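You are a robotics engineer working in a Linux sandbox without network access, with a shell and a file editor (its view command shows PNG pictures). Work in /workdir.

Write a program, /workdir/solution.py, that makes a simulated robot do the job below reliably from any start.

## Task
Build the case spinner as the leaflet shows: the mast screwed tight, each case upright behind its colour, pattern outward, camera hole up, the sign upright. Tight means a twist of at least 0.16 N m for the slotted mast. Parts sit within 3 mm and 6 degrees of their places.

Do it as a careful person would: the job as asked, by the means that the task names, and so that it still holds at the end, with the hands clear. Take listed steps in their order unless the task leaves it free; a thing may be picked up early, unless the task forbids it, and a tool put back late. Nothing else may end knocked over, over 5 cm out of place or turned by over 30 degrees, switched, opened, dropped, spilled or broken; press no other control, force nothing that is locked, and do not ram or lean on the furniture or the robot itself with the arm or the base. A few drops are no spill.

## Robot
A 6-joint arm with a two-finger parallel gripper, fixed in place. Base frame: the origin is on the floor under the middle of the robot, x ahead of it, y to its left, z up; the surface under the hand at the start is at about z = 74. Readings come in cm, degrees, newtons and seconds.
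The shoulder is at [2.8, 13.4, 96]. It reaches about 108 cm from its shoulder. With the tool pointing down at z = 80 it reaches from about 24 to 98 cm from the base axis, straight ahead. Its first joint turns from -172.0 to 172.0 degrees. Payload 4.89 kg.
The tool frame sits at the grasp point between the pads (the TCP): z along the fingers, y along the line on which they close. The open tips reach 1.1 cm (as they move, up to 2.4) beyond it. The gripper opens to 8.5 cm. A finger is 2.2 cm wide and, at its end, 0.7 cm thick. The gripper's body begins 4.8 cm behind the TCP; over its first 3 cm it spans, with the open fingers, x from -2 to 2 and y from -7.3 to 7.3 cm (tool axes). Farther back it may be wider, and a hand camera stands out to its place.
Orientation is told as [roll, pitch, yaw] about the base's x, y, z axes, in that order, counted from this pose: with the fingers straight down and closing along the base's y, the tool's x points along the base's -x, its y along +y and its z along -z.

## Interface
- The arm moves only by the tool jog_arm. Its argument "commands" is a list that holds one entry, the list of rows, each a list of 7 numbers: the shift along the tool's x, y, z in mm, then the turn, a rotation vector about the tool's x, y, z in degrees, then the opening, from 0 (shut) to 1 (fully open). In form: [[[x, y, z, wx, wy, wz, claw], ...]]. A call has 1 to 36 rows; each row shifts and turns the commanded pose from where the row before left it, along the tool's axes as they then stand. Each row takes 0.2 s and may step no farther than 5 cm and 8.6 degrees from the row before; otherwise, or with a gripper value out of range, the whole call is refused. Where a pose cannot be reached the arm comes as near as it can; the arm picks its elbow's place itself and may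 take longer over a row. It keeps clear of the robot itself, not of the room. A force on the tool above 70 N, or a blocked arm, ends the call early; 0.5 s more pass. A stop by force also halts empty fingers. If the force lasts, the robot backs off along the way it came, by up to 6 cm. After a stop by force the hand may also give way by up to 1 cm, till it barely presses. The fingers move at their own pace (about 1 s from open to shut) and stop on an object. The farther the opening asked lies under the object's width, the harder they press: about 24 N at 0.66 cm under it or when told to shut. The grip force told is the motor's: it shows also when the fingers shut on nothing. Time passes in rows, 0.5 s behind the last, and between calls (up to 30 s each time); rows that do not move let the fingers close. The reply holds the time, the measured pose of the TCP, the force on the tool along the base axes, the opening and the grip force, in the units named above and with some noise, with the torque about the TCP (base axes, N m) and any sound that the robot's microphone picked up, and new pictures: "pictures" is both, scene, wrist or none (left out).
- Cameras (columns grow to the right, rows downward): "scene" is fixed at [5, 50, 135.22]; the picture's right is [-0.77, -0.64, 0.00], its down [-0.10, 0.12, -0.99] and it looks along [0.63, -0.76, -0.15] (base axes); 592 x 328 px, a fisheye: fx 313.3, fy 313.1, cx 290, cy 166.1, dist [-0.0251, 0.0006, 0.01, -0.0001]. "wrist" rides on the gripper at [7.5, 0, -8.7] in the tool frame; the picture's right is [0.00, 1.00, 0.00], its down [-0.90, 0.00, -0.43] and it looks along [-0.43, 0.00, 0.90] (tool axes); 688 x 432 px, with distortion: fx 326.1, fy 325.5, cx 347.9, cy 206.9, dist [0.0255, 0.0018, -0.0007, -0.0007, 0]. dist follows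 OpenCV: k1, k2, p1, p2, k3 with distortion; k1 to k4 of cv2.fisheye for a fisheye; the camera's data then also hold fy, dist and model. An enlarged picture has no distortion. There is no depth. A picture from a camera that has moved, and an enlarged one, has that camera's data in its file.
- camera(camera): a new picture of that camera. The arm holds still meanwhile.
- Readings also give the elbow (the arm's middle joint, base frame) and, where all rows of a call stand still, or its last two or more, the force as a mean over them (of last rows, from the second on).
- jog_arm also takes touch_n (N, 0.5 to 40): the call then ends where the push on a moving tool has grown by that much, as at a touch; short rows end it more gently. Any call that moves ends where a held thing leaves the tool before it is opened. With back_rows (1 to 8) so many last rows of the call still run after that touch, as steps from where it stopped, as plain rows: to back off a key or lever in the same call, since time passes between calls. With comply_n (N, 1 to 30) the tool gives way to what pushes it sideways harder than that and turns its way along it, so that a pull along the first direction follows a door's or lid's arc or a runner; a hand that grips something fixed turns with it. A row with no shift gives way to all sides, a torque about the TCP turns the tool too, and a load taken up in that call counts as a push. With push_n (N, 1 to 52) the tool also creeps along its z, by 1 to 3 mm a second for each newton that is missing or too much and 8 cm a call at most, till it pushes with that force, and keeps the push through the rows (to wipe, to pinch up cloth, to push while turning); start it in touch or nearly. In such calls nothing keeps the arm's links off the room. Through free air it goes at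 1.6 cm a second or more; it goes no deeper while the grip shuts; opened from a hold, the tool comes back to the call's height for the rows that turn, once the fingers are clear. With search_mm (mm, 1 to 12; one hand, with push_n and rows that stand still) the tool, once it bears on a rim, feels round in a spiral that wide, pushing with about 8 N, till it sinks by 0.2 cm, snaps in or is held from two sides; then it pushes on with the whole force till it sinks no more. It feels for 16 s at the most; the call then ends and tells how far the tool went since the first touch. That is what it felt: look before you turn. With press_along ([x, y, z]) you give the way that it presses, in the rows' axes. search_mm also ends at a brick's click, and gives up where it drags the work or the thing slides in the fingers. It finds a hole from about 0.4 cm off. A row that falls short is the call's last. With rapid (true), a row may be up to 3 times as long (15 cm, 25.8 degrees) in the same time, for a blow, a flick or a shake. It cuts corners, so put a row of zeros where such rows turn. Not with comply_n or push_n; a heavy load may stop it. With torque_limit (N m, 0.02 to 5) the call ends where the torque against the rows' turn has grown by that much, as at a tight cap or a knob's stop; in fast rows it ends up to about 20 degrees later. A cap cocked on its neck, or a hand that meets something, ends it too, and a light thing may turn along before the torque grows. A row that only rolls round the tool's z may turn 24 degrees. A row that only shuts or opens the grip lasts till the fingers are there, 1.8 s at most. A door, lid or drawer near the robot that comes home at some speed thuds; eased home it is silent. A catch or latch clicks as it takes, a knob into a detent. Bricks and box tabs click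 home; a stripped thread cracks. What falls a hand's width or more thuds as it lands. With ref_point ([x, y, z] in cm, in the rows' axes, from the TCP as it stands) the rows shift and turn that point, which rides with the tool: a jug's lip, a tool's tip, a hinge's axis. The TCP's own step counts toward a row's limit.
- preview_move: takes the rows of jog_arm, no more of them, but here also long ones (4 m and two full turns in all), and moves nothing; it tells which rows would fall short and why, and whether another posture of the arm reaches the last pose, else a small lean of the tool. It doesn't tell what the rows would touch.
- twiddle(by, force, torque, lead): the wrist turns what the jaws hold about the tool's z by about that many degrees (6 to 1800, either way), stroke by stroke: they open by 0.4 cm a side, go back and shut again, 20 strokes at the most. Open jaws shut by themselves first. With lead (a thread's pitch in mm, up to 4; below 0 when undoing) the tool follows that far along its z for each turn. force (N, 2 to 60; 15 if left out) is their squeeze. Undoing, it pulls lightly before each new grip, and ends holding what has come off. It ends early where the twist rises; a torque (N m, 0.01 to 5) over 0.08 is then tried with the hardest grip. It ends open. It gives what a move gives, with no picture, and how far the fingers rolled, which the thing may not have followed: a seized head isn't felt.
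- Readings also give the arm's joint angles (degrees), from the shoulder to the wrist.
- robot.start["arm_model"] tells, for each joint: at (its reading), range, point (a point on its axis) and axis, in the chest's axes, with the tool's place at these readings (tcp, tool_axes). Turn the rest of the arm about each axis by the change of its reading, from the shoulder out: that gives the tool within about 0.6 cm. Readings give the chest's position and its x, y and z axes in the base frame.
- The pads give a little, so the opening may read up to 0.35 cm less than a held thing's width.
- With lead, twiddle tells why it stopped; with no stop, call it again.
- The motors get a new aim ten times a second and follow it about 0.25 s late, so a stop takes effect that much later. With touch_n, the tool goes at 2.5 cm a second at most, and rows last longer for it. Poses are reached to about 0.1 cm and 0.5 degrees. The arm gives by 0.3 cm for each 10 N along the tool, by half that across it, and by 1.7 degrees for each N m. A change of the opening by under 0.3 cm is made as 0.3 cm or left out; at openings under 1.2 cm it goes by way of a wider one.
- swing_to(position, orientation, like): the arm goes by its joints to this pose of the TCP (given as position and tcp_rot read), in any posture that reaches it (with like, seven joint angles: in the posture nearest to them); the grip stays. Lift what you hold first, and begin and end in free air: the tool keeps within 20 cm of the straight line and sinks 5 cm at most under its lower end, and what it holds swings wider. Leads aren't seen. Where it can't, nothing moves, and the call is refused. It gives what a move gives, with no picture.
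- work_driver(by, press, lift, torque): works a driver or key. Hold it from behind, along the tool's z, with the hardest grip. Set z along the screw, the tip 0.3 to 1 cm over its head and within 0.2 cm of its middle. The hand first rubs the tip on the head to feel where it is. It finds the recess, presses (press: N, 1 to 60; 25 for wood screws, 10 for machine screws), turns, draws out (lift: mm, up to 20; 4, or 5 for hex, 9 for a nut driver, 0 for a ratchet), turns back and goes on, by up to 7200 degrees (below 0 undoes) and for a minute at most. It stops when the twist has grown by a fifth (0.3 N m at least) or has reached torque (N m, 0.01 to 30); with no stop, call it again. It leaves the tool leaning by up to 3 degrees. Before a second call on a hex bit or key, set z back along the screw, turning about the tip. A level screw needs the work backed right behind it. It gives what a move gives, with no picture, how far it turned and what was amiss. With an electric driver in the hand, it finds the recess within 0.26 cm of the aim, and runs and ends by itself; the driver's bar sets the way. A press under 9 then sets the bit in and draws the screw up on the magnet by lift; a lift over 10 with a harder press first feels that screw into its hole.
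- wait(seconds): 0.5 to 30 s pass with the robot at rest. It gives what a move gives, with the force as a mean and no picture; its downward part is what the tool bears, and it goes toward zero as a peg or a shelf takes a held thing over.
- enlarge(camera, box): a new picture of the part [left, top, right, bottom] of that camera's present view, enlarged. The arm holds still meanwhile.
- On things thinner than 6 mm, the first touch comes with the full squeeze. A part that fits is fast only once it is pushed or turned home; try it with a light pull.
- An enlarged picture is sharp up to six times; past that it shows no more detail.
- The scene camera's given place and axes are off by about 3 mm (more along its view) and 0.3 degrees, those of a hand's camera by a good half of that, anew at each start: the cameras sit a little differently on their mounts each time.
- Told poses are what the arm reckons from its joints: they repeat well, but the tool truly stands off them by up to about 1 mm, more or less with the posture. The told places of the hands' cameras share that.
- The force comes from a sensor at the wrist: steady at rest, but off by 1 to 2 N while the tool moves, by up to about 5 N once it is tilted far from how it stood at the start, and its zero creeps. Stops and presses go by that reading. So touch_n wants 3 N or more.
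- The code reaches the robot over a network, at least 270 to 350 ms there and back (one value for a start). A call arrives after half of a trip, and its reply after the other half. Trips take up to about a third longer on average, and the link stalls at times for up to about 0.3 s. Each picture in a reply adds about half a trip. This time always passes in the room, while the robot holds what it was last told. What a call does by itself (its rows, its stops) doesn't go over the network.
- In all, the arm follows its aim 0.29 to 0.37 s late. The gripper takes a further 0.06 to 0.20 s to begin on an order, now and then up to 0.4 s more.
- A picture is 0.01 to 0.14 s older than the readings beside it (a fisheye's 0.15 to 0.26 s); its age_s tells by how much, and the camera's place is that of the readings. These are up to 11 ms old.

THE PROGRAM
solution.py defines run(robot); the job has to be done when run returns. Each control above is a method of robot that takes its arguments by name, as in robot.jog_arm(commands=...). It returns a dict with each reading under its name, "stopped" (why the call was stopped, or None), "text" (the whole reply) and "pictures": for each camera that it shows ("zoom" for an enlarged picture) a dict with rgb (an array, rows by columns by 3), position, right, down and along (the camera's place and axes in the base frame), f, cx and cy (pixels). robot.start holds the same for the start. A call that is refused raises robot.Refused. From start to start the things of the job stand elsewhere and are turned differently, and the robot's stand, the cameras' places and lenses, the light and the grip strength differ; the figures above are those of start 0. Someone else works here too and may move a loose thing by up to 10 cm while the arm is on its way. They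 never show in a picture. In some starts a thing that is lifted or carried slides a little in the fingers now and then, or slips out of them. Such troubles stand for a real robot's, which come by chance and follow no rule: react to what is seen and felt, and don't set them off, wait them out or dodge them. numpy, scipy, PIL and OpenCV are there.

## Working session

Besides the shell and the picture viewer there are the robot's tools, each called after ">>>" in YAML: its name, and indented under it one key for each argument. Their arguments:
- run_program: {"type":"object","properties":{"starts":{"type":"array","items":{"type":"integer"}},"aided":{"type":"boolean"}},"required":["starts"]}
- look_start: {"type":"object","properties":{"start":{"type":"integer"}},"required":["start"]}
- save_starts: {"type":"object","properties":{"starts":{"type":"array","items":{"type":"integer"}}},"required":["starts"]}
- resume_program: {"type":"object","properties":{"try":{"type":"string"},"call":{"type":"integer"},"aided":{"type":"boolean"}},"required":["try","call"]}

Start 0 reads:
time: 0.0
position: [48.23, 23.97, 111.14]
tcp_rot: [-0.1, -0.1, 0.0]
wrist_force: [0.0, 0.0, 0.0]
wrist_torque: [0.0, 0.0, 0.0]
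width: 8.53
grasp_force: 0.1
joint angles: [13.6, -3.3, 0.0, 97.8, 94.7, 90.1, 13.6]
elbow: [3.49, 0.12, 138.41]
chest position: [-0.01, 0.01, 96.0]
chest axes: [[1.0, 0.0, 0.0], [0.0, 1.0, 0.0], [0.0, 0.0, 1.0]]
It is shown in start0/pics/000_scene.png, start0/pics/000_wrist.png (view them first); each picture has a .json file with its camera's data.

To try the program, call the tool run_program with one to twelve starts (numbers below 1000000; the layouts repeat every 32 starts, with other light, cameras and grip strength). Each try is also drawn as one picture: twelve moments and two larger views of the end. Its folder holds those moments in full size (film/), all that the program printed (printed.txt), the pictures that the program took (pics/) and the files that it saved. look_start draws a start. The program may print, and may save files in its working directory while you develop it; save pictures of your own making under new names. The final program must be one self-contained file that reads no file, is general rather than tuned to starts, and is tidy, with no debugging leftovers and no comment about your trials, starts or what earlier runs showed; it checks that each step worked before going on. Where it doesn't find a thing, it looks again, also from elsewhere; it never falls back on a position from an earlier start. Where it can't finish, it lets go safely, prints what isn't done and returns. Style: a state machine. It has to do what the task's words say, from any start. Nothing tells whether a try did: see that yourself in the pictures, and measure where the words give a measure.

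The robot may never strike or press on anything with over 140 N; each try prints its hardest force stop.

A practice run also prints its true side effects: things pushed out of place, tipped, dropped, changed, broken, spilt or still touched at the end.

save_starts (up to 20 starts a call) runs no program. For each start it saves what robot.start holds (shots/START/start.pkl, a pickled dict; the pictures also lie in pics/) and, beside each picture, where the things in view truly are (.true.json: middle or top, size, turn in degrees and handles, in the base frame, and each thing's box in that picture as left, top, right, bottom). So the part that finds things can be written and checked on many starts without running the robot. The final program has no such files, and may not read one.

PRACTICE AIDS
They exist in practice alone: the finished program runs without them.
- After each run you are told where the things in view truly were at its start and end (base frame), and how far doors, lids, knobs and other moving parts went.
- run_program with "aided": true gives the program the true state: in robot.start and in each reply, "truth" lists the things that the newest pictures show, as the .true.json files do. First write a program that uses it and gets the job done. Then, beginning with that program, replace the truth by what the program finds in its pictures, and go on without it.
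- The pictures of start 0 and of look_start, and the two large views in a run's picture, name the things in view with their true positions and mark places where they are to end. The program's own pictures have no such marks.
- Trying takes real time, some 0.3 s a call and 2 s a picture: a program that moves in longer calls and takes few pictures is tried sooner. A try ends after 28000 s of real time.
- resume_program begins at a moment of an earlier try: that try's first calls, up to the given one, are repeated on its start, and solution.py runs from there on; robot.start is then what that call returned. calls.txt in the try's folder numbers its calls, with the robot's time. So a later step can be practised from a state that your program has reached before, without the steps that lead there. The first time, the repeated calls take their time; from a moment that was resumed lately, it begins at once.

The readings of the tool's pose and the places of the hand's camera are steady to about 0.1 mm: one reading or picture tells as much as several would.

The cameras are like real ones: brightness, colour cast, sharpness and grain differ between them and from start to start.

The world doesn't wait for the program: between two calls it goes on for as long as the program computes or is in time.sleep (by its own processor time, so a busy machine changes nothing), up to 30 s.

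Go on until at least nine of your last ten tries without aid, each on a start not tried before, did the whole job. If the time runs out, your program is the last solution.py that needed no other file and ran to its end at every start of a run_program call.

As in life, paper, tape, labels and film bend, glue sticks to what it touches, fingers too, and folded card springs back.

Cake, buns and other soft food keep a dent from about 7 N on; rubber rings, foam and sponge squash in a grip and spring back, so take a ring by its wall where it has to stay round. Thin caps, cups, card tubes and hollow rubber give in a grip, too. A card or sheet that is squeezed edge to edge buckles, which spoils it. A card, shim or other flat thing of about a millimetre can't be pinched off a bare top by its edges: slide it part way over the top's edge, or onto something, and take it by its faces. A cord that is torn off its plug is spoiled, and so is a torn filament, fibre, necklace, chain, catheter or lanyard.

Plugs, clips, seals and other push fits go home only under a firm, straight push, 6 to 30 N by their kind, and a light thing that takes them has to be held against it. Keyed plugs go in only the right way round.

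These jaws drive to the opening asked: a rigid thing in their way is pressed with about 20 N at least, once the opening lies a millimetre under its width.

```bash
cd /workdir; ls -laR . | head -50; cat start0/pics/*.json; nproc; free -g; python3 -c "import numpy, scipy, cv2, PIL; print(numpy.__version__, scipy.__version__, cv2.__version__, PIL.__version__)"; python3 --version
```

```text
.:
total 16
drwxr-xr-x  4 agent agent 4096 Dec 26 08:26 .
drwxr-xr-x 22 root  root  4096 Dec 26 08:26 ..
drwxr-xr-x  2 agent agent 4096 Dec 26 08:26 pics
drwxr-xr-x  3 agent agent 4096 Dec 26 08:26 start0

./pics:
total 8
drwxr-xr-x 2 agent agent 4096 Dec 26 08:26 .
drwxr-xr-x 4 agent agent 4096 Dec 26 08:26 ..

./start0:
total 12
drwxr-xr-x 3 agent agent 4096 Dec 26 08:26 .
drwxr-xr-x 4 agent agent 4096 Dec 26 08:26 ..
drwxr-xr-x 2 agent agent 4096 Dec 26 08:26 pics

./start0/pics:
total 668
drwxr-xr-x 2 agent agent   4096 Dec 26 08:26 .
drwxr-xr-x 3 agent agent   4096 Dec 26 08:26 ..
-rw-r--r-- 1 agent agent    268 Jan  1  1970 000_scene.json
-rw-r--r-- 1 agent agent 273328 Jan  1  1970 000_scene.png
-rw-r--r-- 1 agent agent    273 Jan  1  1970 000_wrist.json
-rw-r--r-- 1 agent agent 392824 Jan  1  1970 000_wrist.png
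{"position": [5.0, 50.0, 135.22], "right": [-0.7674, -0.6411, 0.0], "down": [-0.0967, 0.1157, -0.9886], "along": [0.6338, -0.7586, -0.1508], "f": 313.3, "cx": 290.0, "cy": 166.1, "fy": 313.1, "dist": [-0.0251, 0.0006, 0.01, -0.0001], "model": "fisheye", "age_s": 0.25}{"position": [40.66, 23.93, 119.9], "right": [0.0005, 1.0, -0.0003], "down": [0.9018, -0.0003, 0.4321], "along": [0.4321, -0.0005, -0.9018], "f": 326.1, "cx": 347.9, "cy": 206.9, "fy": 325.5, "dist": [0.0255, 0.0018, -0.0007, -0.0007, 0], "model": "radial", "age_s": 0.108}2
               total        used        free      shared  buff/cache   available
Mem:               3           0           3           0           0           3
Swap:              0           0           0
2.3.5 1.16.1 4.12.0 12.3.0
Python 3.13.15
```

View /workdir/start0/pics/000_scene.png

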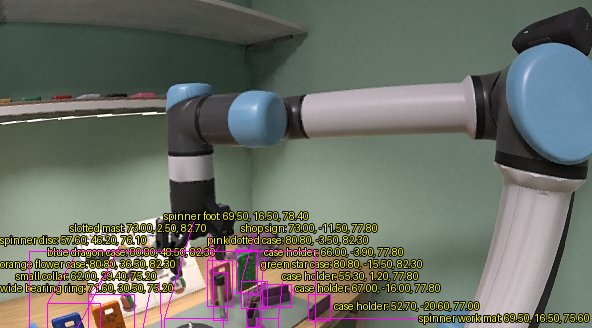

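View /workdir/start0/pics/000_wrist.png

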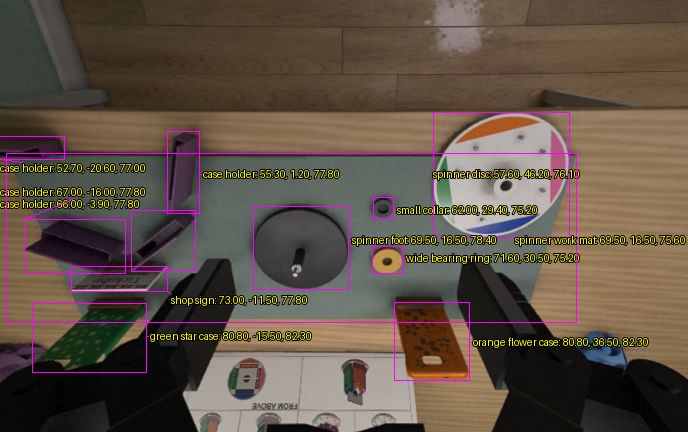

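>>> save_starts:
  starts: [0,1,2,3,4,5,6,7,8,9,10,11,12,13,14,15]

```text
shots/0: start.pkl, pics/000_scene.true.json, pics/000_wrist.true.json
shots/1: start.pkl, pics/000_scene.true.json, pics/000_wrist.true.json
shots/2: start.pkl, pics/000_scene.true.json, pics/000_wrist.true.json
shots/3: start.pkl, pics/000_scene.true.json, pics/000_wrist.true.json
shots/4: start.pkl, pics/000_scene.true.json, pics/000_wrist.true.json
shots/5: start.pkl, pics/000_scene.true.json, pics/000_wrist.true.json
shots/6: start.pkl, pics/000_scene.true.json, pics/000_wrist.true.json
shots/7: start.pkl, pics/000_scene.true.json, pics/000_wrist.true.json
shots/8: start.pkl, pics/000_scene.true.json, pics/000_wrist.true.json
shots/9: start.pkl, pics/000_scene.true.json, pics/000_wrist.true.json
shots/10: start.pkl, pics/000_scene.true.json, pics/000_wrist.true.json
shots/11: start.pkl, pics/000_scene.true.json, pics/000_wrist.true.json
shots/12: start.pkl, pics/000_scene.true.json, pics/000_wrist.true.json
shots/13: start.pkl, pics/000_scene.true.json, pics/000_wrist.true.json
shots/14: start.pkl, pics/000_scene.true.json, pics/000_wrist.true.json
shots/15: start.pkl, pics/000_scene.true.json, pics/000_wrist.true.json
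```

>>> look_start:
  start: 1

```text
time: 0.0
position: [55.52, 7.47, 102.31]
tcp_rot: [-0.1, 0.0, 0.1]
wrist_force: [0.0, 0.0, 0.0]
wrist_torque: [0.0, 0.0, 0.0]
width: 8.51
grasp_force: 0.1
joint angles: [-6.9, 1.2, 0.0, 106.5, 107.8, 90.1, -7.0]
elbow: [7.0, 0.62, 138.51]
chest position: [-0.01, -0.0, 96.01]
chest axes: [[1.0, 0.0004, 0.0], [-0.0004, 1.0, 0.0], [0.0, 0.0, 1.0]]
pictures: runs/002_start1/pics/000_scene.png, runs/002_start1/pics/000_wrist.png
```

```bash
cd /workdir; ls -R shots/0 runs; cat shots/0/pics/000_wrist.true.json; echo; cat shots/0/pics/000_scene.true.json; python3 -c "
import pickle
d=pickle.load(open('shots/0/start.pkl','rb'))
for k,v in d.items():
    if k=='pictures':
        for c,p in v.items():
            print(c,{a:(b if a!='rgb' else b.shape) for a,b in p.items()})
    else: print(k,v)
"
```

```text
runs:
002_start1

runs/002_start1:
pics

runs/002_start1/pics:
000_scene.json
000_scene.png
000_wrist.json
000_wrist.png

shots/0:
pics
start.pkl

shots/0/pics:
000_scene.json
000_scene.png
000_scene.true.json
000_wrist.json
000_wrist.png
000_wrist.true.json
{"time_s": 0.0, "things": [{"name": "wide bearing ring", "centre": [71.6, 30.5, 75.2], "size": [4.8, 4.6, 0.9], "yaw": 84.0, "tilt": 0, "foot_top_z": [74.8, 75.7], "box": [372, 246, 402, 273]}, {"name": "small collar", "centre": [62.0, 29.4, 75.2], "size": [3.0, 2.9, 0.9], "yaw": 137.0, "tilt": 0, "foot_top_z": [74.8, 75.7], "box": [373, 197, 393, 218]}, {"name": "case holder", "centre": [55.3, 1.2, 77.8], "size": [9.3, 1.9, 6.0], "yaw": -18.0, "tilt": 0, "foot_top_z": [74.8, 80.8], "box": [167, 131, 199, 213]}, {"name": "orange flower case", "centre": [80.8, 36.5, 82.3], "size": [8.6, 14.9, 1.2], "yaw": -90.0, "tilt": 92, "foot_top_z": [74.8, 89.7], "box": [394, 302, 469, 380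]}, {"name": "case holder", "centre": [52.7, -20.6, 77.0], "size": [9.3, 1.9, 6.0], "yaw": 88.0, "tilt": 0, "foot_top_z": [74.0, 80.0], "box": [-20, 136, 64, 159]}, {"name": "green star case", "centre": [80.8, -15.5, 82.3], "size": [8.6, 14.9, 1.2], "yaw": -90.0, "tilt": 92, "foot_top_z": [74.8, 89.7], "box": [32, 303, 146, 372]}, {"name": "case holder", "centre": [66.0, -3.9, 77.8], "size": [9.3, 1.9, 6.0], "yaw": -54.0, "tilt": 0, "foot_top_z": [74.8, 80.8], "box": [131, 210, 195, 271]}, {"name": "blue dragon case", "centre": [80.8, 48.5, 82.3], "size": [8.6, 14.9, 1.2], "yaw": -90.0, "tilt": 92, "foot_top_z": [74.8, 89.7]}, {"name": "case holder", "centre": [67.0, -16.0, 77.8], "size": [9.3, 1.9, 6.0], "yaw": -115.0, "tilt": 0, "foot_top_z": [74.8, 80.8], "box": [24, 219, 125, 273]}, {"name": "pink dotted case", "centre": [80.8, -3.5, 82.3], "size": [8.6, 14.9, 1.2], "yaw": -90.0, "tilt": 92, "foot_top_z": [74.8, 89.7]}, {"name": "spinner disc", "centre": [57.6, 46.2, 76.1], "size": [19.0, 19.0, 2.6], "yaw": -76.0, "tilt": 0, "foot_top_z": [74.8, 77.4], "box": [433, 112, 569, 237]}, {"name": "shop sign", "centre": [73.0, -11.5, 77.8], "size": [11.0, 0.4, 6.0], "yaw": -90.0, "tilt": 0, "foot_top_z": [74.8, 80.8], "box": [71, 266, 167, 291]}, {"name": "slotted mast", "centre": [73.0, 2.5, 82.7], "size": [3.2, 3.2, 15.8], "yaw": -90.0, "tilt": 0, "foot_top_z": [74.8, 90.6]}, {"name": "spinner foot", "centre": [69.5, 16.5, 78.4], "size": [15.2, 15.2, 7.1], "yaw": -90.0, "tilt": 0, "foot_top_z": [74.8, 81.9], "box": [253, 206, 348, 289]}, {"name": "spinner work mat", "centre": [69.5, 16.5, 75.6], "size": [80.0, 31.0, 3.2], "yaw": -90.0, "tilt": 0, "foot_top_z": [74.0, 77.2], "box": [6, 153, 576, 322]}]}
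{"time_s": 0.0, "things": [{"name": "wide bearing ring", "centre": [71.6, 30.5, 75.2], "size": [4.8, 4.6, 0.9], "yaw": 84.0, "tilt": 0, "foot_top_z": [74.8, 75.7], "box": [139, 346, 160, 364]}, {"name": "small collar", "centre": [62.0, 29.4, 75.2], "size": [3.0, 2.9, 0.9], "yaw": 137.0, "tilt": 0, "foot_top_z": [74.8, 75.7], "box": [163, 366, 178, 380]}, {"name": "case holder", "centre": [55.3, 1.2, 77.8], "size": [9.3, 1.9, 6.0], "yaw": -18.0, "tilt": 0, "foot_top_z": [74.8, 80.8], "box": [256, 318, 278, 350]}, {"name": "orange flower case", "centre": [80.8, 36.5, 82.3], "size": [8.6, 14.9, 1.2], "yaw": -90.0, "tilt": 92, "foot_top_z": [74.8, 89.7], "box": [88, 294, 134, 356]}, {"name": "case holder", "centre": [52.7, -20.6, 77.0], "size": [9.3, 1.9, 6.0], "yaw": 88.0, "tilt": 0, "foot_top_z": [74.0, 80.0], "box": [308, 294, 330, 320]}, {"name": "green star case", "centre": [80.8, -15.5, 82.3], "size": [8.6, 14.9, 1.2], "yaw": -90.0, "tilt": 92, "foot_top_z": [74.8, 89.7], "box": [236, 250, 257, 293]}, {"name": "case holder", "centre": [66.0, -3.9, 77.8], "size": [9.3, 1.9, 6.0], "yaw": -54.0, "tilt": 0, "foot_top_z": [74.8, 80.8], "box": [246, 295, 260, 327]}, {"name": "blue dragon case", "centre": [80.8, 48.5, 82.3], "size": [8.6, 14.9, 1.2], "yaw": -90.0, "tilt": 92, "foot_top_z": [74.8, 89.7], "box": [47, 303, 100, 372]}, {"name": "case holder", "centre": [67.0, -16.0, 77.8], "size": [9.3, 1.9, 6.0], "yaw": -115.0, "tilt": 0, "foot_top_z": [74.8, 80.8], "box": [262, 284, 291, 307]}, {"name": "pink dotted case", "centre": [80.8, -3.5, 82.3], "size": [8.6, 14.9, 1.2], "yaw": -90.0, "tilt": 92, "foot_top_z": [74.8, 89.7], "box": [207, 260, 232, 306]}, {"name": "spinner disc", "centre": [57.6, 46.2, 76.1], "size": [19.0, 19.0, 2.6], "yaw": -76.0, "tilt": 0, "foot_top_z":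 [74.8, 77.4], "box": [60, 361, 179, 462]}, {"name": "shop sign", "centre": [73.0, -11.5, 77.8], "size": [11.0, 0.4, 6.0], "yaw": -90.0, "tilt": 0, "foot_top_z": [74.8, 80.8], "box": [241, 281, 267, 308]}, {"name": "slotted mast", "centre": [73.0, 2.5, 82.7], "size": [3.2, 3.2, 15.8], "yaw": -90.0, "tilt": 0, "foot_top_z": [74.8, 90.6], "box": [213, 272, 227, 320]}, {"name": "spinner foot", "centre": [69.5, 16.5, 78.4], "size": [15.2, 15.2, 7.1], "yaw": -90.0, "tilt": 0, "foot_top_z": [74.8, 81.9], "box": [164, 318, 223, 362]}, {"name": "spinner work mat", "centre": [69.5, 16.5, 75.6], "size": [80.0, 31.0, 3.2], "yaw": -90.0, "tilt": 0, "foot_top_z": [74.0, 77.2], "box": [29, 251, 315, 477]}]}stopped None
text time: 0.0
position: [48.23, 23.97, 111.14]
tcp_rot: [-0.1, -0.1, 0.0]
wrist_force: [0.0, 0.0, 0.0]
wrist_torque: [0.0, 0.0, 0.0]
width: 8.53
grasp_force: 0.1
joint angles: [13.6, -3.3, 0.0, 97.8, 94.7, 90.1, 13.6]
elbow: [3.49, 0.12, 138.41]
chest position: [-0.01, 0.01, 96.0]
chest axes: [[1.0, 0.0, 0.0], [0.0, 1.0, 0.0], [0.0, 0.0, 1.0]]
time 0.0
position [48.23, 23.97, 111.14]
tcp_rot [-0.1, -0.1, 0.0]
wrist_force [0.0, 0.0, 0.0]
wrist_torque [0.0, 0.0, 0.0]
width 8.53
grasp_force 0.1
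joint angles [13.6, -3.3, 0.0, 97.8, 94.7, 90.1, 13.6]
elbow [3.49, 0.12, 138.41]
chest position [-0.01, 0.01, 96.0]
chest axes [[1.0, 0.0, 0.0], [0.0, 1.0, 0.0], [0.0, 0.0, 1.0]]
scene {'position': array([  5.  ,  50.  , 135.22]), 'right': array([-0.7674, -0.6411,  0.    ]), 'down': array([-0.0967,  0.1157, -0.9886]), 'along': array([ 0.6338, -0.7586, -0.1508]), 'f': 313.3, 'cx': 290.0, 'cy': 166.1, 'fy': 313.1, 'dist': array([-0.0251,  0.0006,  0.01  , -0.0001]), 'model': 'fisheye', 'age_s': 0.25, 'rgb': (328, 592, 3)}
wrist {'position': array([ 40.66,  23.93, 119.9 ]), 'right': array([ 5.e-04,  1.e+00, -3.e-04]), 'down': array([ 9.018e-01, -3.000e-04,  4.321e-01]), 'along': array([ 4.321e-01, -5.000e-04, -9.018e-01]), 'f': 326.1, 'cx': 347.9, 'cy': 206.9, 'fy': 325.5, 'dist': array([ 0.0255,  0.0018, -0.0007, -0.0007,  0.    ]), 'model': 'radial', 'age_s': 0.108, 'rgb': (432, 688, 3)}
arm_model {'at': [13.62, -3.29, 0.0, 97.83, 94.66, 90.11, 13.64], 'range': [[-170.0, 170.0], [-95.0, 112.0], [0.0, 0.0], [2.0, 164.0], [-66.0, 273.0], [-170.0, 170.0], [-175.0, 175.0]], 'point': [[6.0, 0.0, 0.0], [2.75, 13.41, 0.0], [2.75, 13.41, 0.0], [3.46, 0.11, 42.43], [41.44, 9.31, 39.33], [38.45, 21.65, 39.33], [48.19, 23.99, 29.35]], 'axis': [[0.0, 0.0, 1.0], [-0.2355, 0.9719, 0.0], [0.0, 0.0, 0.0], [-0.2355, 0.9719, 0.0], [0.2355, -0.9719, 0.0], [-0.9719, -0.2355, -0.0021], [0.0024, -0.0013, -1.0]], 'slides': [False, False, False, False, False, False, False], 'tcp': [48.23, 23.98, 15.14], 'tool_axes': [[-1.0, 0.0003, -0.0024], [0.0003, 1.0, -0.0013], [0.0024, -0.0013, -1.0]]}
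```

View /workdir/runs/002_start1/pics/000_wrist.png

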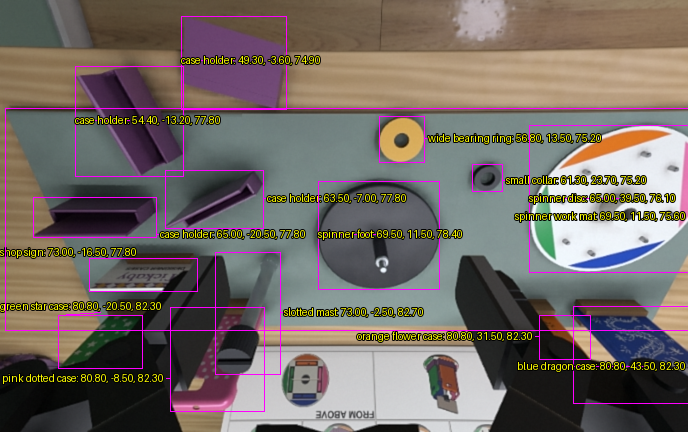

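View /workdir/runs/002_start1/pics/000_scene.png

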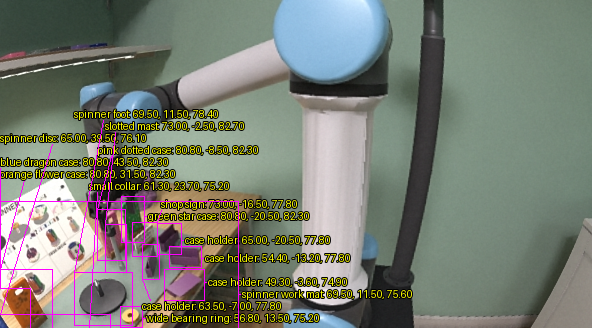

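>>> save_starts:
  starts: [16,17,18,19,20,21,22,23,24,25,26,27,28,29,30,31]

```text
shots/16: start.pkl, pics/000_scene.true.json, pics/000_wrist.true.json
shots/17: start.pkl, pics/000_scene.true.json, pics/000_wrist.true.json
shots/18: start.pkl, pics/000_scene.true.json, pics/000_wrist.true.json
shots/19: start.pkl, pics/000_scene.true.json, pics/000_wrist.true.json
shots/20: start.pkl, pics/000_scene.true.json, pics/000_wrist.true.json
shots/21: start.pkl, pics/000_scene.true.json, pics/000_wrist.true.json
shots/22: start.pkl, pics/000_scene.true.json, pics/000_wrist.true.json
shots/23: start.pkl, pics/000_scene.true.json, pics/000_wrist.true.json
shots/24: start.pkl, pics/000_scene.true.json, pics/000_wrist.true.json
shots/25: start.pkl, pics/000_scene.true.json, pics/000_wrist.true.json
shots/26: start.pkl, pics/000_scene.true.json, pics/000_wrist.true.json
shots/27: start.pkl, pics/000_scene.true.json, pics/000_wrist.true.json
shots/28: start.pkl, pics/000_scene.true.json, pics/000_wrist.true.json
shots/29: start.pkl, pics/000_scene.true.json, pics/000_wrist.true.json
shots/30: start.pkl, pics/000_scene.true.json, pics/000_wrist.true.json
shots/31: start.pkl, pics/000_scene.true.json, pics/000_wrist.true.json
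```

```bash
cd /workdir; mkdir -p tmp; cat > tmp/tab.py <<'E'
import json,pickle,sys
for s in range(int(sys.argv[1]),int(sys.argv[2])):
    d=pickle.load(open(f'shots/{s}/start.pkl','rb'))
    T={}
    for c in ('wrist','scene'):
        for t in json.load(open(f'shots/{s}/pics/000_{c}.true.json'))['things']:
            T[(t['name'],tuple(t['centre']))]=t
    print('==',s,d['position'],d['tcp_rot'],'sh',d['arm_model']['point'][1],d['chest position'],'scene',d['pictures']['scene']['position'], 'f',d['pictures']['wrist']['f'])
    for k in sorted(T):
        t=T[k]; print('   ',t['name'],t['centre'],t['size'],t['yaw'],t['tilt'],t['foot_top_z'])
E
python3 tmp/tab.py 0 8
```

```text
== 0 [48.23, 23.97, 111.14] [-0.1, -0.1, 0.0] sh [2.75, 13.41, 0.0] [-0.01, 0.01, 96.0] scene [  5.    50.   135.22] f 326.1
    blue dragon case [80.8, 48.5, 82.3] [8.6, 14.9, 1.2] -90.0 92 [74.8, 89.7]
    case holder [52.7, -20.6, 77.0] [9.3, 1.9, 6.0] 88.0 0 [74.0, 80.0]
    case holder [55.3, 1.2, 77.8] [9.3, 1.9, 6.0] -18.0 0 [74.8, 80.8]
    case holder [66.0, -3.9, 77.8] [9.3, 1.9, 6.0] -54.0 0 [74.8, 80.8]
    case holder [67.0, -16.0, 77.8] [9.3, 1.9, 6.0] -115.0 0 [74.8, 80.8]
    green star case [80.8, -15.5, 82.3] [8.6, 14.9, 1.2] -90.0 92 [74.8, 89.7]
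    orange flower case [80.8, 36.5, 82.3] [8.6, 14.9, 1.2] -90.0 92 [74.8, 89.7]
    pink dotted case [80.8, -3.5, 82.3] [8.6, 14.9, 1.2] -90.0 92 [74.8, 89.7]
    shop sign [73.0, -11.5, 77.8] [11.0, 0.4, 6.0] -90.0 0 [74.8, 80.8]
    slotted mast [73.0, 2.5, 82.7] [3.2, 3.2, 15.8] -90.0 0 [74.8, 90.6]
    small collar [62.0, 29.4, 75.2] [3.0, 2.9, 0.9] 137.0 0 [74.8, 75.7]
    spinner disc [57.6, 46.2, 76.1] [19.0, 19.0, 2.6] -76.0 0 [74.8, 77.4]
    spinner foot [69.5, 16.5, 78.4] [15.2, 15.2, 7.1] -90.0 0 [74.8, 81.9]
    spinner work mat [69.5, 16.5, 75.6] [80.0, 31.0, 3.2] -90.0 0 [74.0, 77.2]
    wide bearing ring [71.6, 30.5, 75.2] [4.8, 4.6, 0.9] 84.0 0 [74.8, 75.7]
== 1 [55.52, 7.47, 102.31] [-0.1, 0.0, 0.1] sh [7.67, 13.7, 0.0] [-0.01, -0.0, 96.01] scene [  5.    50.   135.22] f 326.1
    blue dragon case [80.8, 43.5, 82.3] [8.6, 14.9, 1.2] -90.0 92 [74.8, 89.7]
    case holder [49.3, -3.6, 74.9] [9.3, 1.9, 6.0] -105.0 90 [74.0, 75.9]
    case holder [54.4, -13.2, 77.8] [9.3, 1.9, 6.0] -164.0 0 [74.8, 80.8]
    case holder [63.5, -7.0, 77.8] [9.3, 1.9, 6.0] 117.0 0 [74.8, 80.8]
    case holder [65.0, -20.5, 77.8] [9.3, 1.9, 6.0] -90.0 0 [74.8, 80.8]
    green star case [80.8, -20.5, 82.3] [8.6, 14.9, 1.2] -90.0 92 [74.8, 89.7]
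    orange flower case [80.8, 31.5, 82.3] [8.6, 14.9, 1.2] -90.0 92 [74.8, 89.7]
    pink dotted case [80.8, -8.5, 82.3] [8.6, 14.9, 1.2] -90.0 92 [74.8, 89.7]
    shop sign [73.0, -16.5, 77.8] [11.0, 0.4, 6.0] -90.0 0 [74.8, 80.8]
    slotted mast [73.0, -2.5, 82.7] [3.2, 3.2, 15.8] -90.0 0 [74.8, 90.6]
    small collar [61.3, 23.7, 75.2] [3.0, 2.9, 0.9] 9.0 0 [74.8, 75.7]
    spinner disc [65.0, 39.5, 76.1] [19.0, 19.0, 2.6] -70.0 0 [74.8, 77.4]
    spinner foot [69.5, 11.5, 78.4] [15.2, 15.2, 7.1] -90.0 0 [74.8, 81.9]
    spinner work mat [69.5, 11.5, 75.6] [80.0, 31.0, 3.2] -90.0 0 [74.0, 77.2]
    wide bearing ring [56.8, 13.5, 75.2] [4.8, 4.6, 0.9] -30.0 0 [74.8, 75.7]
== 2 [59.82, -1.94, 109.33] [0.0, 0.0, 0.0] sh [9.92, 13.23, 0.0] [0.01, -0.02, 95.99] scene [ 22.    65.   148.57] f 326.1
    blue dragon case [85.8, 38.5, 82.3] [8.6, 14.9, 1.2] -90.0 92 [74.8, 89.7]
    case holder [54.5, -9.3, 74.9] [9.3, 1.9, 6.0] 85.0 90 [74.0, 75.9]
    case holder [61.2, -24.9, 77.8] [9.3, 1.9, 6.0] 47.0 0 [74.8, 80.8]
    case holder [68.8, -33.4, 77.8] [9.3, 1.9, 6.0] -7.0 0 [74.8, 80.8]
    case holder [73.1, -21.7, 77.8] [9.3, 1.9, 6.0] 89.0 0 [74.8, 80.8]
    green star case [85.8, -25.5, 82.3] [8.6, 14.9, 1.2] -90.0 92 [74.8, 89.7]
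    orange flower case [85.8, 26.5, 82.3] [8.6, 14.9, 1.2] -90.0 92 [74.8, 89.7]
    pink dotted case [85.8, -13.5, 82.3] [8.6, 14.9, 1.2] -90.0 92 [74.8, 89.7]
    shop sign [78.0, -21.5, 77.8] [11.0, 0.4, 6.0] -90.0 0 [74.8, 80.8]
    slotted mast [76.6, -5.5, 76.2] [3.2, 3.2, 15.8] 174.0 88 [74.3, 78.1]
    small collar [70.4, 17.9, 75.2] [3.0, 2.9, 0.9] -69.0 0 [74.8, 75.7]
    spinner disc [63.2, 33.7, 76.1] [19.0, 19.0, 2.6] 115.0 0 [74.8, 77.4]
    spinner foot [74.5, 6.5, 78.4] [15.2, 15.2, 7.1] -90.0 0 [74.8, 81.9]
    spinner work mat [74.5, 6.5, 75.6] [80.0, 31.0, 3.2] -90.0 0 [74.0, 77.2]
    wide bearing ring [61.0, 8.6, 75.2] [4.8, 4.6, 0.9] -158.0 0 [74.8, 75.7]
== 3 [49.04, -15.37, 102.48] [-0.1, 0.0, 0.0] sh [14.25, 11.06, 0.0] [-0.01, 0.01, 96.0] scene [ 22.    50.   132.58] f 326.1
    blue dragon case [75.8, 43.5, 82.3] [8.6, 14.9, 1.2] -90.0 92 [74.8, 89.7]
    case holder [45.4, -22.6, 77.0] [9.3, 1.9, 6.0] 96.0 0 [74.0, 80.0]
    case holder [47.0, -8.2, 77.0] [9.3, 1.9, 6.0] -79.0 0 [74.0, 80.0]
    case holder [53.0, -20.5, 77.8] [9.3, 1.9, 6.0] -90.0 0 [74.8, 80.8]
    case holder [59.4, -21.5, 77.8] [9.3, 1.9, 6.0] 41.0 0 [74.8, 80.8]
    green star case [75.8, -20.5, 82.3] [8.6, 14.9, 1.2] -90.0 92 [74.8, 89.7]
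    orange flower case [75.8, 31.5, 82.3] [8.6, 14.9, 1.2] -90.0 92 [74.8, 89.7]
    pink dotted case [75.8, -8.5, 82.3] [8.6, 14.9, 1.2] -90.0 92 [74.8, 89.7]
    shop sign [68.0, -16.5, 77.8] [11.0, 0.4, 6.0] -90.0 0 [74.8, 80.8]
    slotted mast [68.3, -3.8, 76.2] [3.2, 3.2, 15.8] 112.0 88 [73.7, 78.7]
    small collar [55.5, 24.9, 75.2] [3.0, 2.9, 0.9] 58.0 0 [74.8, 75.7]
    spinner disc [57.9, 40.5, 76.1] [19.0, 19.0, 2.6] 103.0 0 [74.8, 77.4]
    spinner foot [64.5, 11.5, 78.4] [15.2, 15.2, 7.1] -90.0 0 [74.8, 81.9]
    spinner work mat [64.5, 11.5, 75.6] [80.0, 31.0, 3.2] -90.0 0 [74.0, 77.2]
    wide bearing ring [50.7, 2.6, 75.2] [4.8, 4.6, 0.9] 75.0 0 [74.8, 75.7]
== 4 [61.24, 8.54, 109.74] [0.0, 0.0, 0.0] sh [7.23, 13.75, 0.0] [-0.02, -0.0, 96.0] scene [  5.    50.   135.22] f 326.1
    blue dragon case [75.8, 48.5, 82.3] [8.6, 14.9, 1.2] -90.0 92 [74.8, 89.7]
    case holder [51.6, -17.6, 77.8] [9.3, 1.9, 6.0] -136.0 0 [74.8, 80.8]
    case holder [53.5, 4.6, 77.8] [9.3, 1.9, 6.0] -23.0 0 [74.8, 80.8]
    case holder [60.4, -4.9, 77.8] [9.3, 1.9, 6.0] 151.0 0 [74.8, 80.8]
    case holder [62.5, -18.2, 77.8] [9.3, 1.9, 6.0] -136.0 0 [74.8, 80.8]
    green star case [75.8, -15.5, 82.3] [8.6, 14.9, 1.2] -90.0 92 [74.8, 89.7]
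    leaflet [94.0, 16.5, 87.3] [42.0, 19.3, 26.5] -90.0 0 [74.0, 100.5]
    orange flower case [75.8, 36.5, 82.3] [8.6, 14.9, 1.2] -90.0 92 [74.8, 89.7]
    pink dotted case [75.8, -3.5, 82.3] [8.6, 14.9, 1.2] -90.0 92 [74.8, 89.7]
    shop sign [68.0, -11.5, 77.8] [11.0, 0.4, 6.0] -90.0 0 [74.8, 80.8]
    slotted mast [68.0, 2.5, 82.7] [3.2, 3.2, 15.8] -90.0 0 [74.8, 90.6]
    small collar [65.0, 28.1, 75.2] [3.0, 2.9, 0.9] 17.0 0 [74.8, 75.7]
    spinner disc [57.8, 45.9, 76.1] [19.0, 19.0, 2.6] -70.0 0 [74.8, 77.4]
    spinner foot [64.5, 16.5, 78.4] [15.2, 15.2, 7.1] -90.0 0 [74.8, 81.9]
    spinner work mat [64.5, 16.5, 75.6] [80.0, 31.0, 3.2] -90.0 0 [74.0, 77.2]
    wide bearing ring [50.1, 12.1, 75.2] [4.8, 4.6, 0.9] 50.0 0 [74.8, 75.7]
== 5 [38.07, 28.6, 103.43] [0.1, 0.1, 0.1] sh [0.49, 12.65, 0.0] [0.01, -0.0, 95.99] scene [ 40.    65.   135.22] f 326.1
    blue dragon case [75.8, 53.5, 82.3] [8.6, 14.9, 1.2] -90.0 92 [74.8, 89.7]
    case holder [44.4, 12.5, 74.9] [9.3, 1.9, 6.0] -98.0 90 [74.0, 75.9]
    case holder [46.8, -0.2, 77.0] [9.3, 1.9, 6.0] -79.0 0 [74.0, 80.0]
    case holder [51.4, -15.8, 77.8] [9.3, 1.9, 6.0] 81.0 0 [74.8, 80.8]
    case holder [59.2, -12.9, 77.8] [9.3, 1.9, 6.0] -112.0 0 [74.8, 80.8]
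    green star case [75.8, -10.5, 82.3] [8.6, 14.9, 1.2] -90.0 92 [74.8, 89.7]
    orange flower case [75.8, 41.5, 82.3] [8.6, 14.9, 1.2] -90.0 92 [74.8, 89.7]
    pink dotted case [75.8, 1.5, 82.3] [8.6, 14.9, 1.2] -90.0 92 [74.8, 89.7]
    shop sign [68.0, -6.5, 77.8] [11.0, 0.4, 6.0] -90.0 0 [74.8, 80.8]
    slotted mast [68.0, 7.5, 82.7] [3.2, 3.2, 15.8] -90.0 0 [74.8, 90.6]
    small collar [61.0, 35.0, 75.2] [3.0, 2.9, 0.9] -90.0 0 [74.8, 75.7]
    spinner disc [56.2, 51.7, 76.1] [19.0, 19.0, 2.6] 67.0 0 [74.8, 77.4]
    spinner foot [64.5, 21.5, 78.4] [15.2, 15.2, 7.1] -90.0 0 [74.8, 81.9]
    spinner work mat [64.5, 21.5, 75.6] [80.0, 31.0, 3.2] -90.0 0 [74.0, 77.2]
    wide bearing ring [51.1, 26.3, 75.2] [4.8, 4.6, 0.9] 77.0 0 [74.8, 75.7]
== 6 [59.0, 0.45, 110.18] [0.0, -0.1, 0.0] sh [9.38, 13.38, 0.0] [-0.0, 0.0, 96.0] scene [  5.    65.   151.22] f 326.1
    blue dragon case [75.8, 33.5, 82.3] [8.6, 14.9, 1.2] -90.0 92 [74.8, 89.7]
    case holder [44.5, -23.3, 74.9] [9.3, 1.9, 6.0] 81.0 90 [74.0, 75.9]
    case holder [53.5, -37.6, 77.8] [9.3, 1.9, 6.0] -124.0 0 [74.8, 80.8]
    case holder [56.4, -18.7, 77.8] [9.3, 1.9, 6.0] -38.0 0 [74.8, 80.8]
    case holder [64.0, -25.5, 77.8] [9.3, 1.9, 6.0] 101.0 0 [74.8, 80.8]
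    green star case [75.8, -30.5, 82.3] [8.6, 14.9, 1.2] -90.0 92 [74.8, 89.7]
    leaflet [94.0, 1.5, 87.3] [42.0, 19.3, 26.5] -90.0 0 [74.0, 100.5]
    orange flower case [75.8, 21.5, 82.3] [8.6, 14.9, 1.2] -90.0 92 [74.8, 89.7]
    pink dotted case [75.8, -18.5, 82.3] [8.6, 14.9, 1.2] -90.0 92 [74.8, 89.7]
    shop sign [68.0, -26.5, 77.8] [11.0, 0.4, 6.0] -90.0 0 [74.8, 80.8]
    slotted mast [68.0, -12.5, 82.7] [3.2, 3.2, 15.8] -90.0 0 [74.8, 90.6]
    small collar [61.0, 15.0, 75.2] [3.0, 2.9, 0.9] -90.0 0 [74.8, 75.7]
    spinner disc [60.0, 29.5, 76.1] [19.0, 19.0, 2.6] -70.0 0 [74.8, 77.4]
    spinner foot [64.5, 1.5, 78.4] [15.2, 15.2, 7.1] -90.0 0 [74.8, 81.9]
    spinner work mat [64.5, 1.5, 75.6] [80.0, 31.0, 3.2] -90.0 0 [74.0, 77.2]
    wide bearing ring [51.8, 1.8, 75.2] [4.8, 4.6, 0.9] -10.0 0 [74.8, 75.7]
== 7 [42.14, -41.47, 101.19] [-0.1, 0.0, 0.1] sh [18.29, 6.27, 0.0] [0.01, 0.01, 95.98] scene [ 40.    65.   135.22] f 326.1
    blue dragon case [80.8, 38.5, 82.3] [8.6, 14.9, 1.2] -90.0 92 [74.8, 89.7]
    case holder [58.3, -16.2, 77.8] [9.3, 1.9, 6.0] -90.0 0 [74.8, 80.8]
    case holder [60.4, -31.1, 77.8] [9.3, 1.9, 6.0] 75.0 0 [74.8, 80.8]
    case holder [65.0, -12.5, 77.8] [9.3, 1.9, 6.0] -90.0 0 [74.8, 80.8]
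    case holder [66.3, -22.7, 77.8] [9.3, 1.9, 6.0] 8.0 0 [74.8, 80.8]
    green star case [80.8, -25.5, 82.3] [8.6, 14.9, 1.2] -90.0 92 [74.8, 89.7]
    orange flower case [80.8, 26.5, 82.3] [8.6, 14.9, 1.2] -90.0 92 [74.8, 89.7]
    pink dotted case [80.8, -13.5, 82.3] [8.6, 14.9, 1.2] -90.0 92 [74.8, 89.7]
    shop sign [73.0, -21.5, 77.8] [11.0, 0.4, 6.0] -90.0 0 [74.8, 80.8]
    slotted mast [73.0, -7.5, 82.7] [3.2, 3.2, 15.8] -90.0 0 [74.8, 90.6]
    small collar [62.7, 18.4, 75.2] [3.0, 2.9, 0.9] -39.0 0 [74.8, 75.7]
    spinner disc [65.0, 34.5, 76.1] [19.0, 19.0, 2.6] -70.0 0 [74.8, 77.4]
    wide bearing ring [55.5, 7.1, 75.2] [4.8, 4.6, 0.9] 83.0 0 [74.8, 75.7]
```

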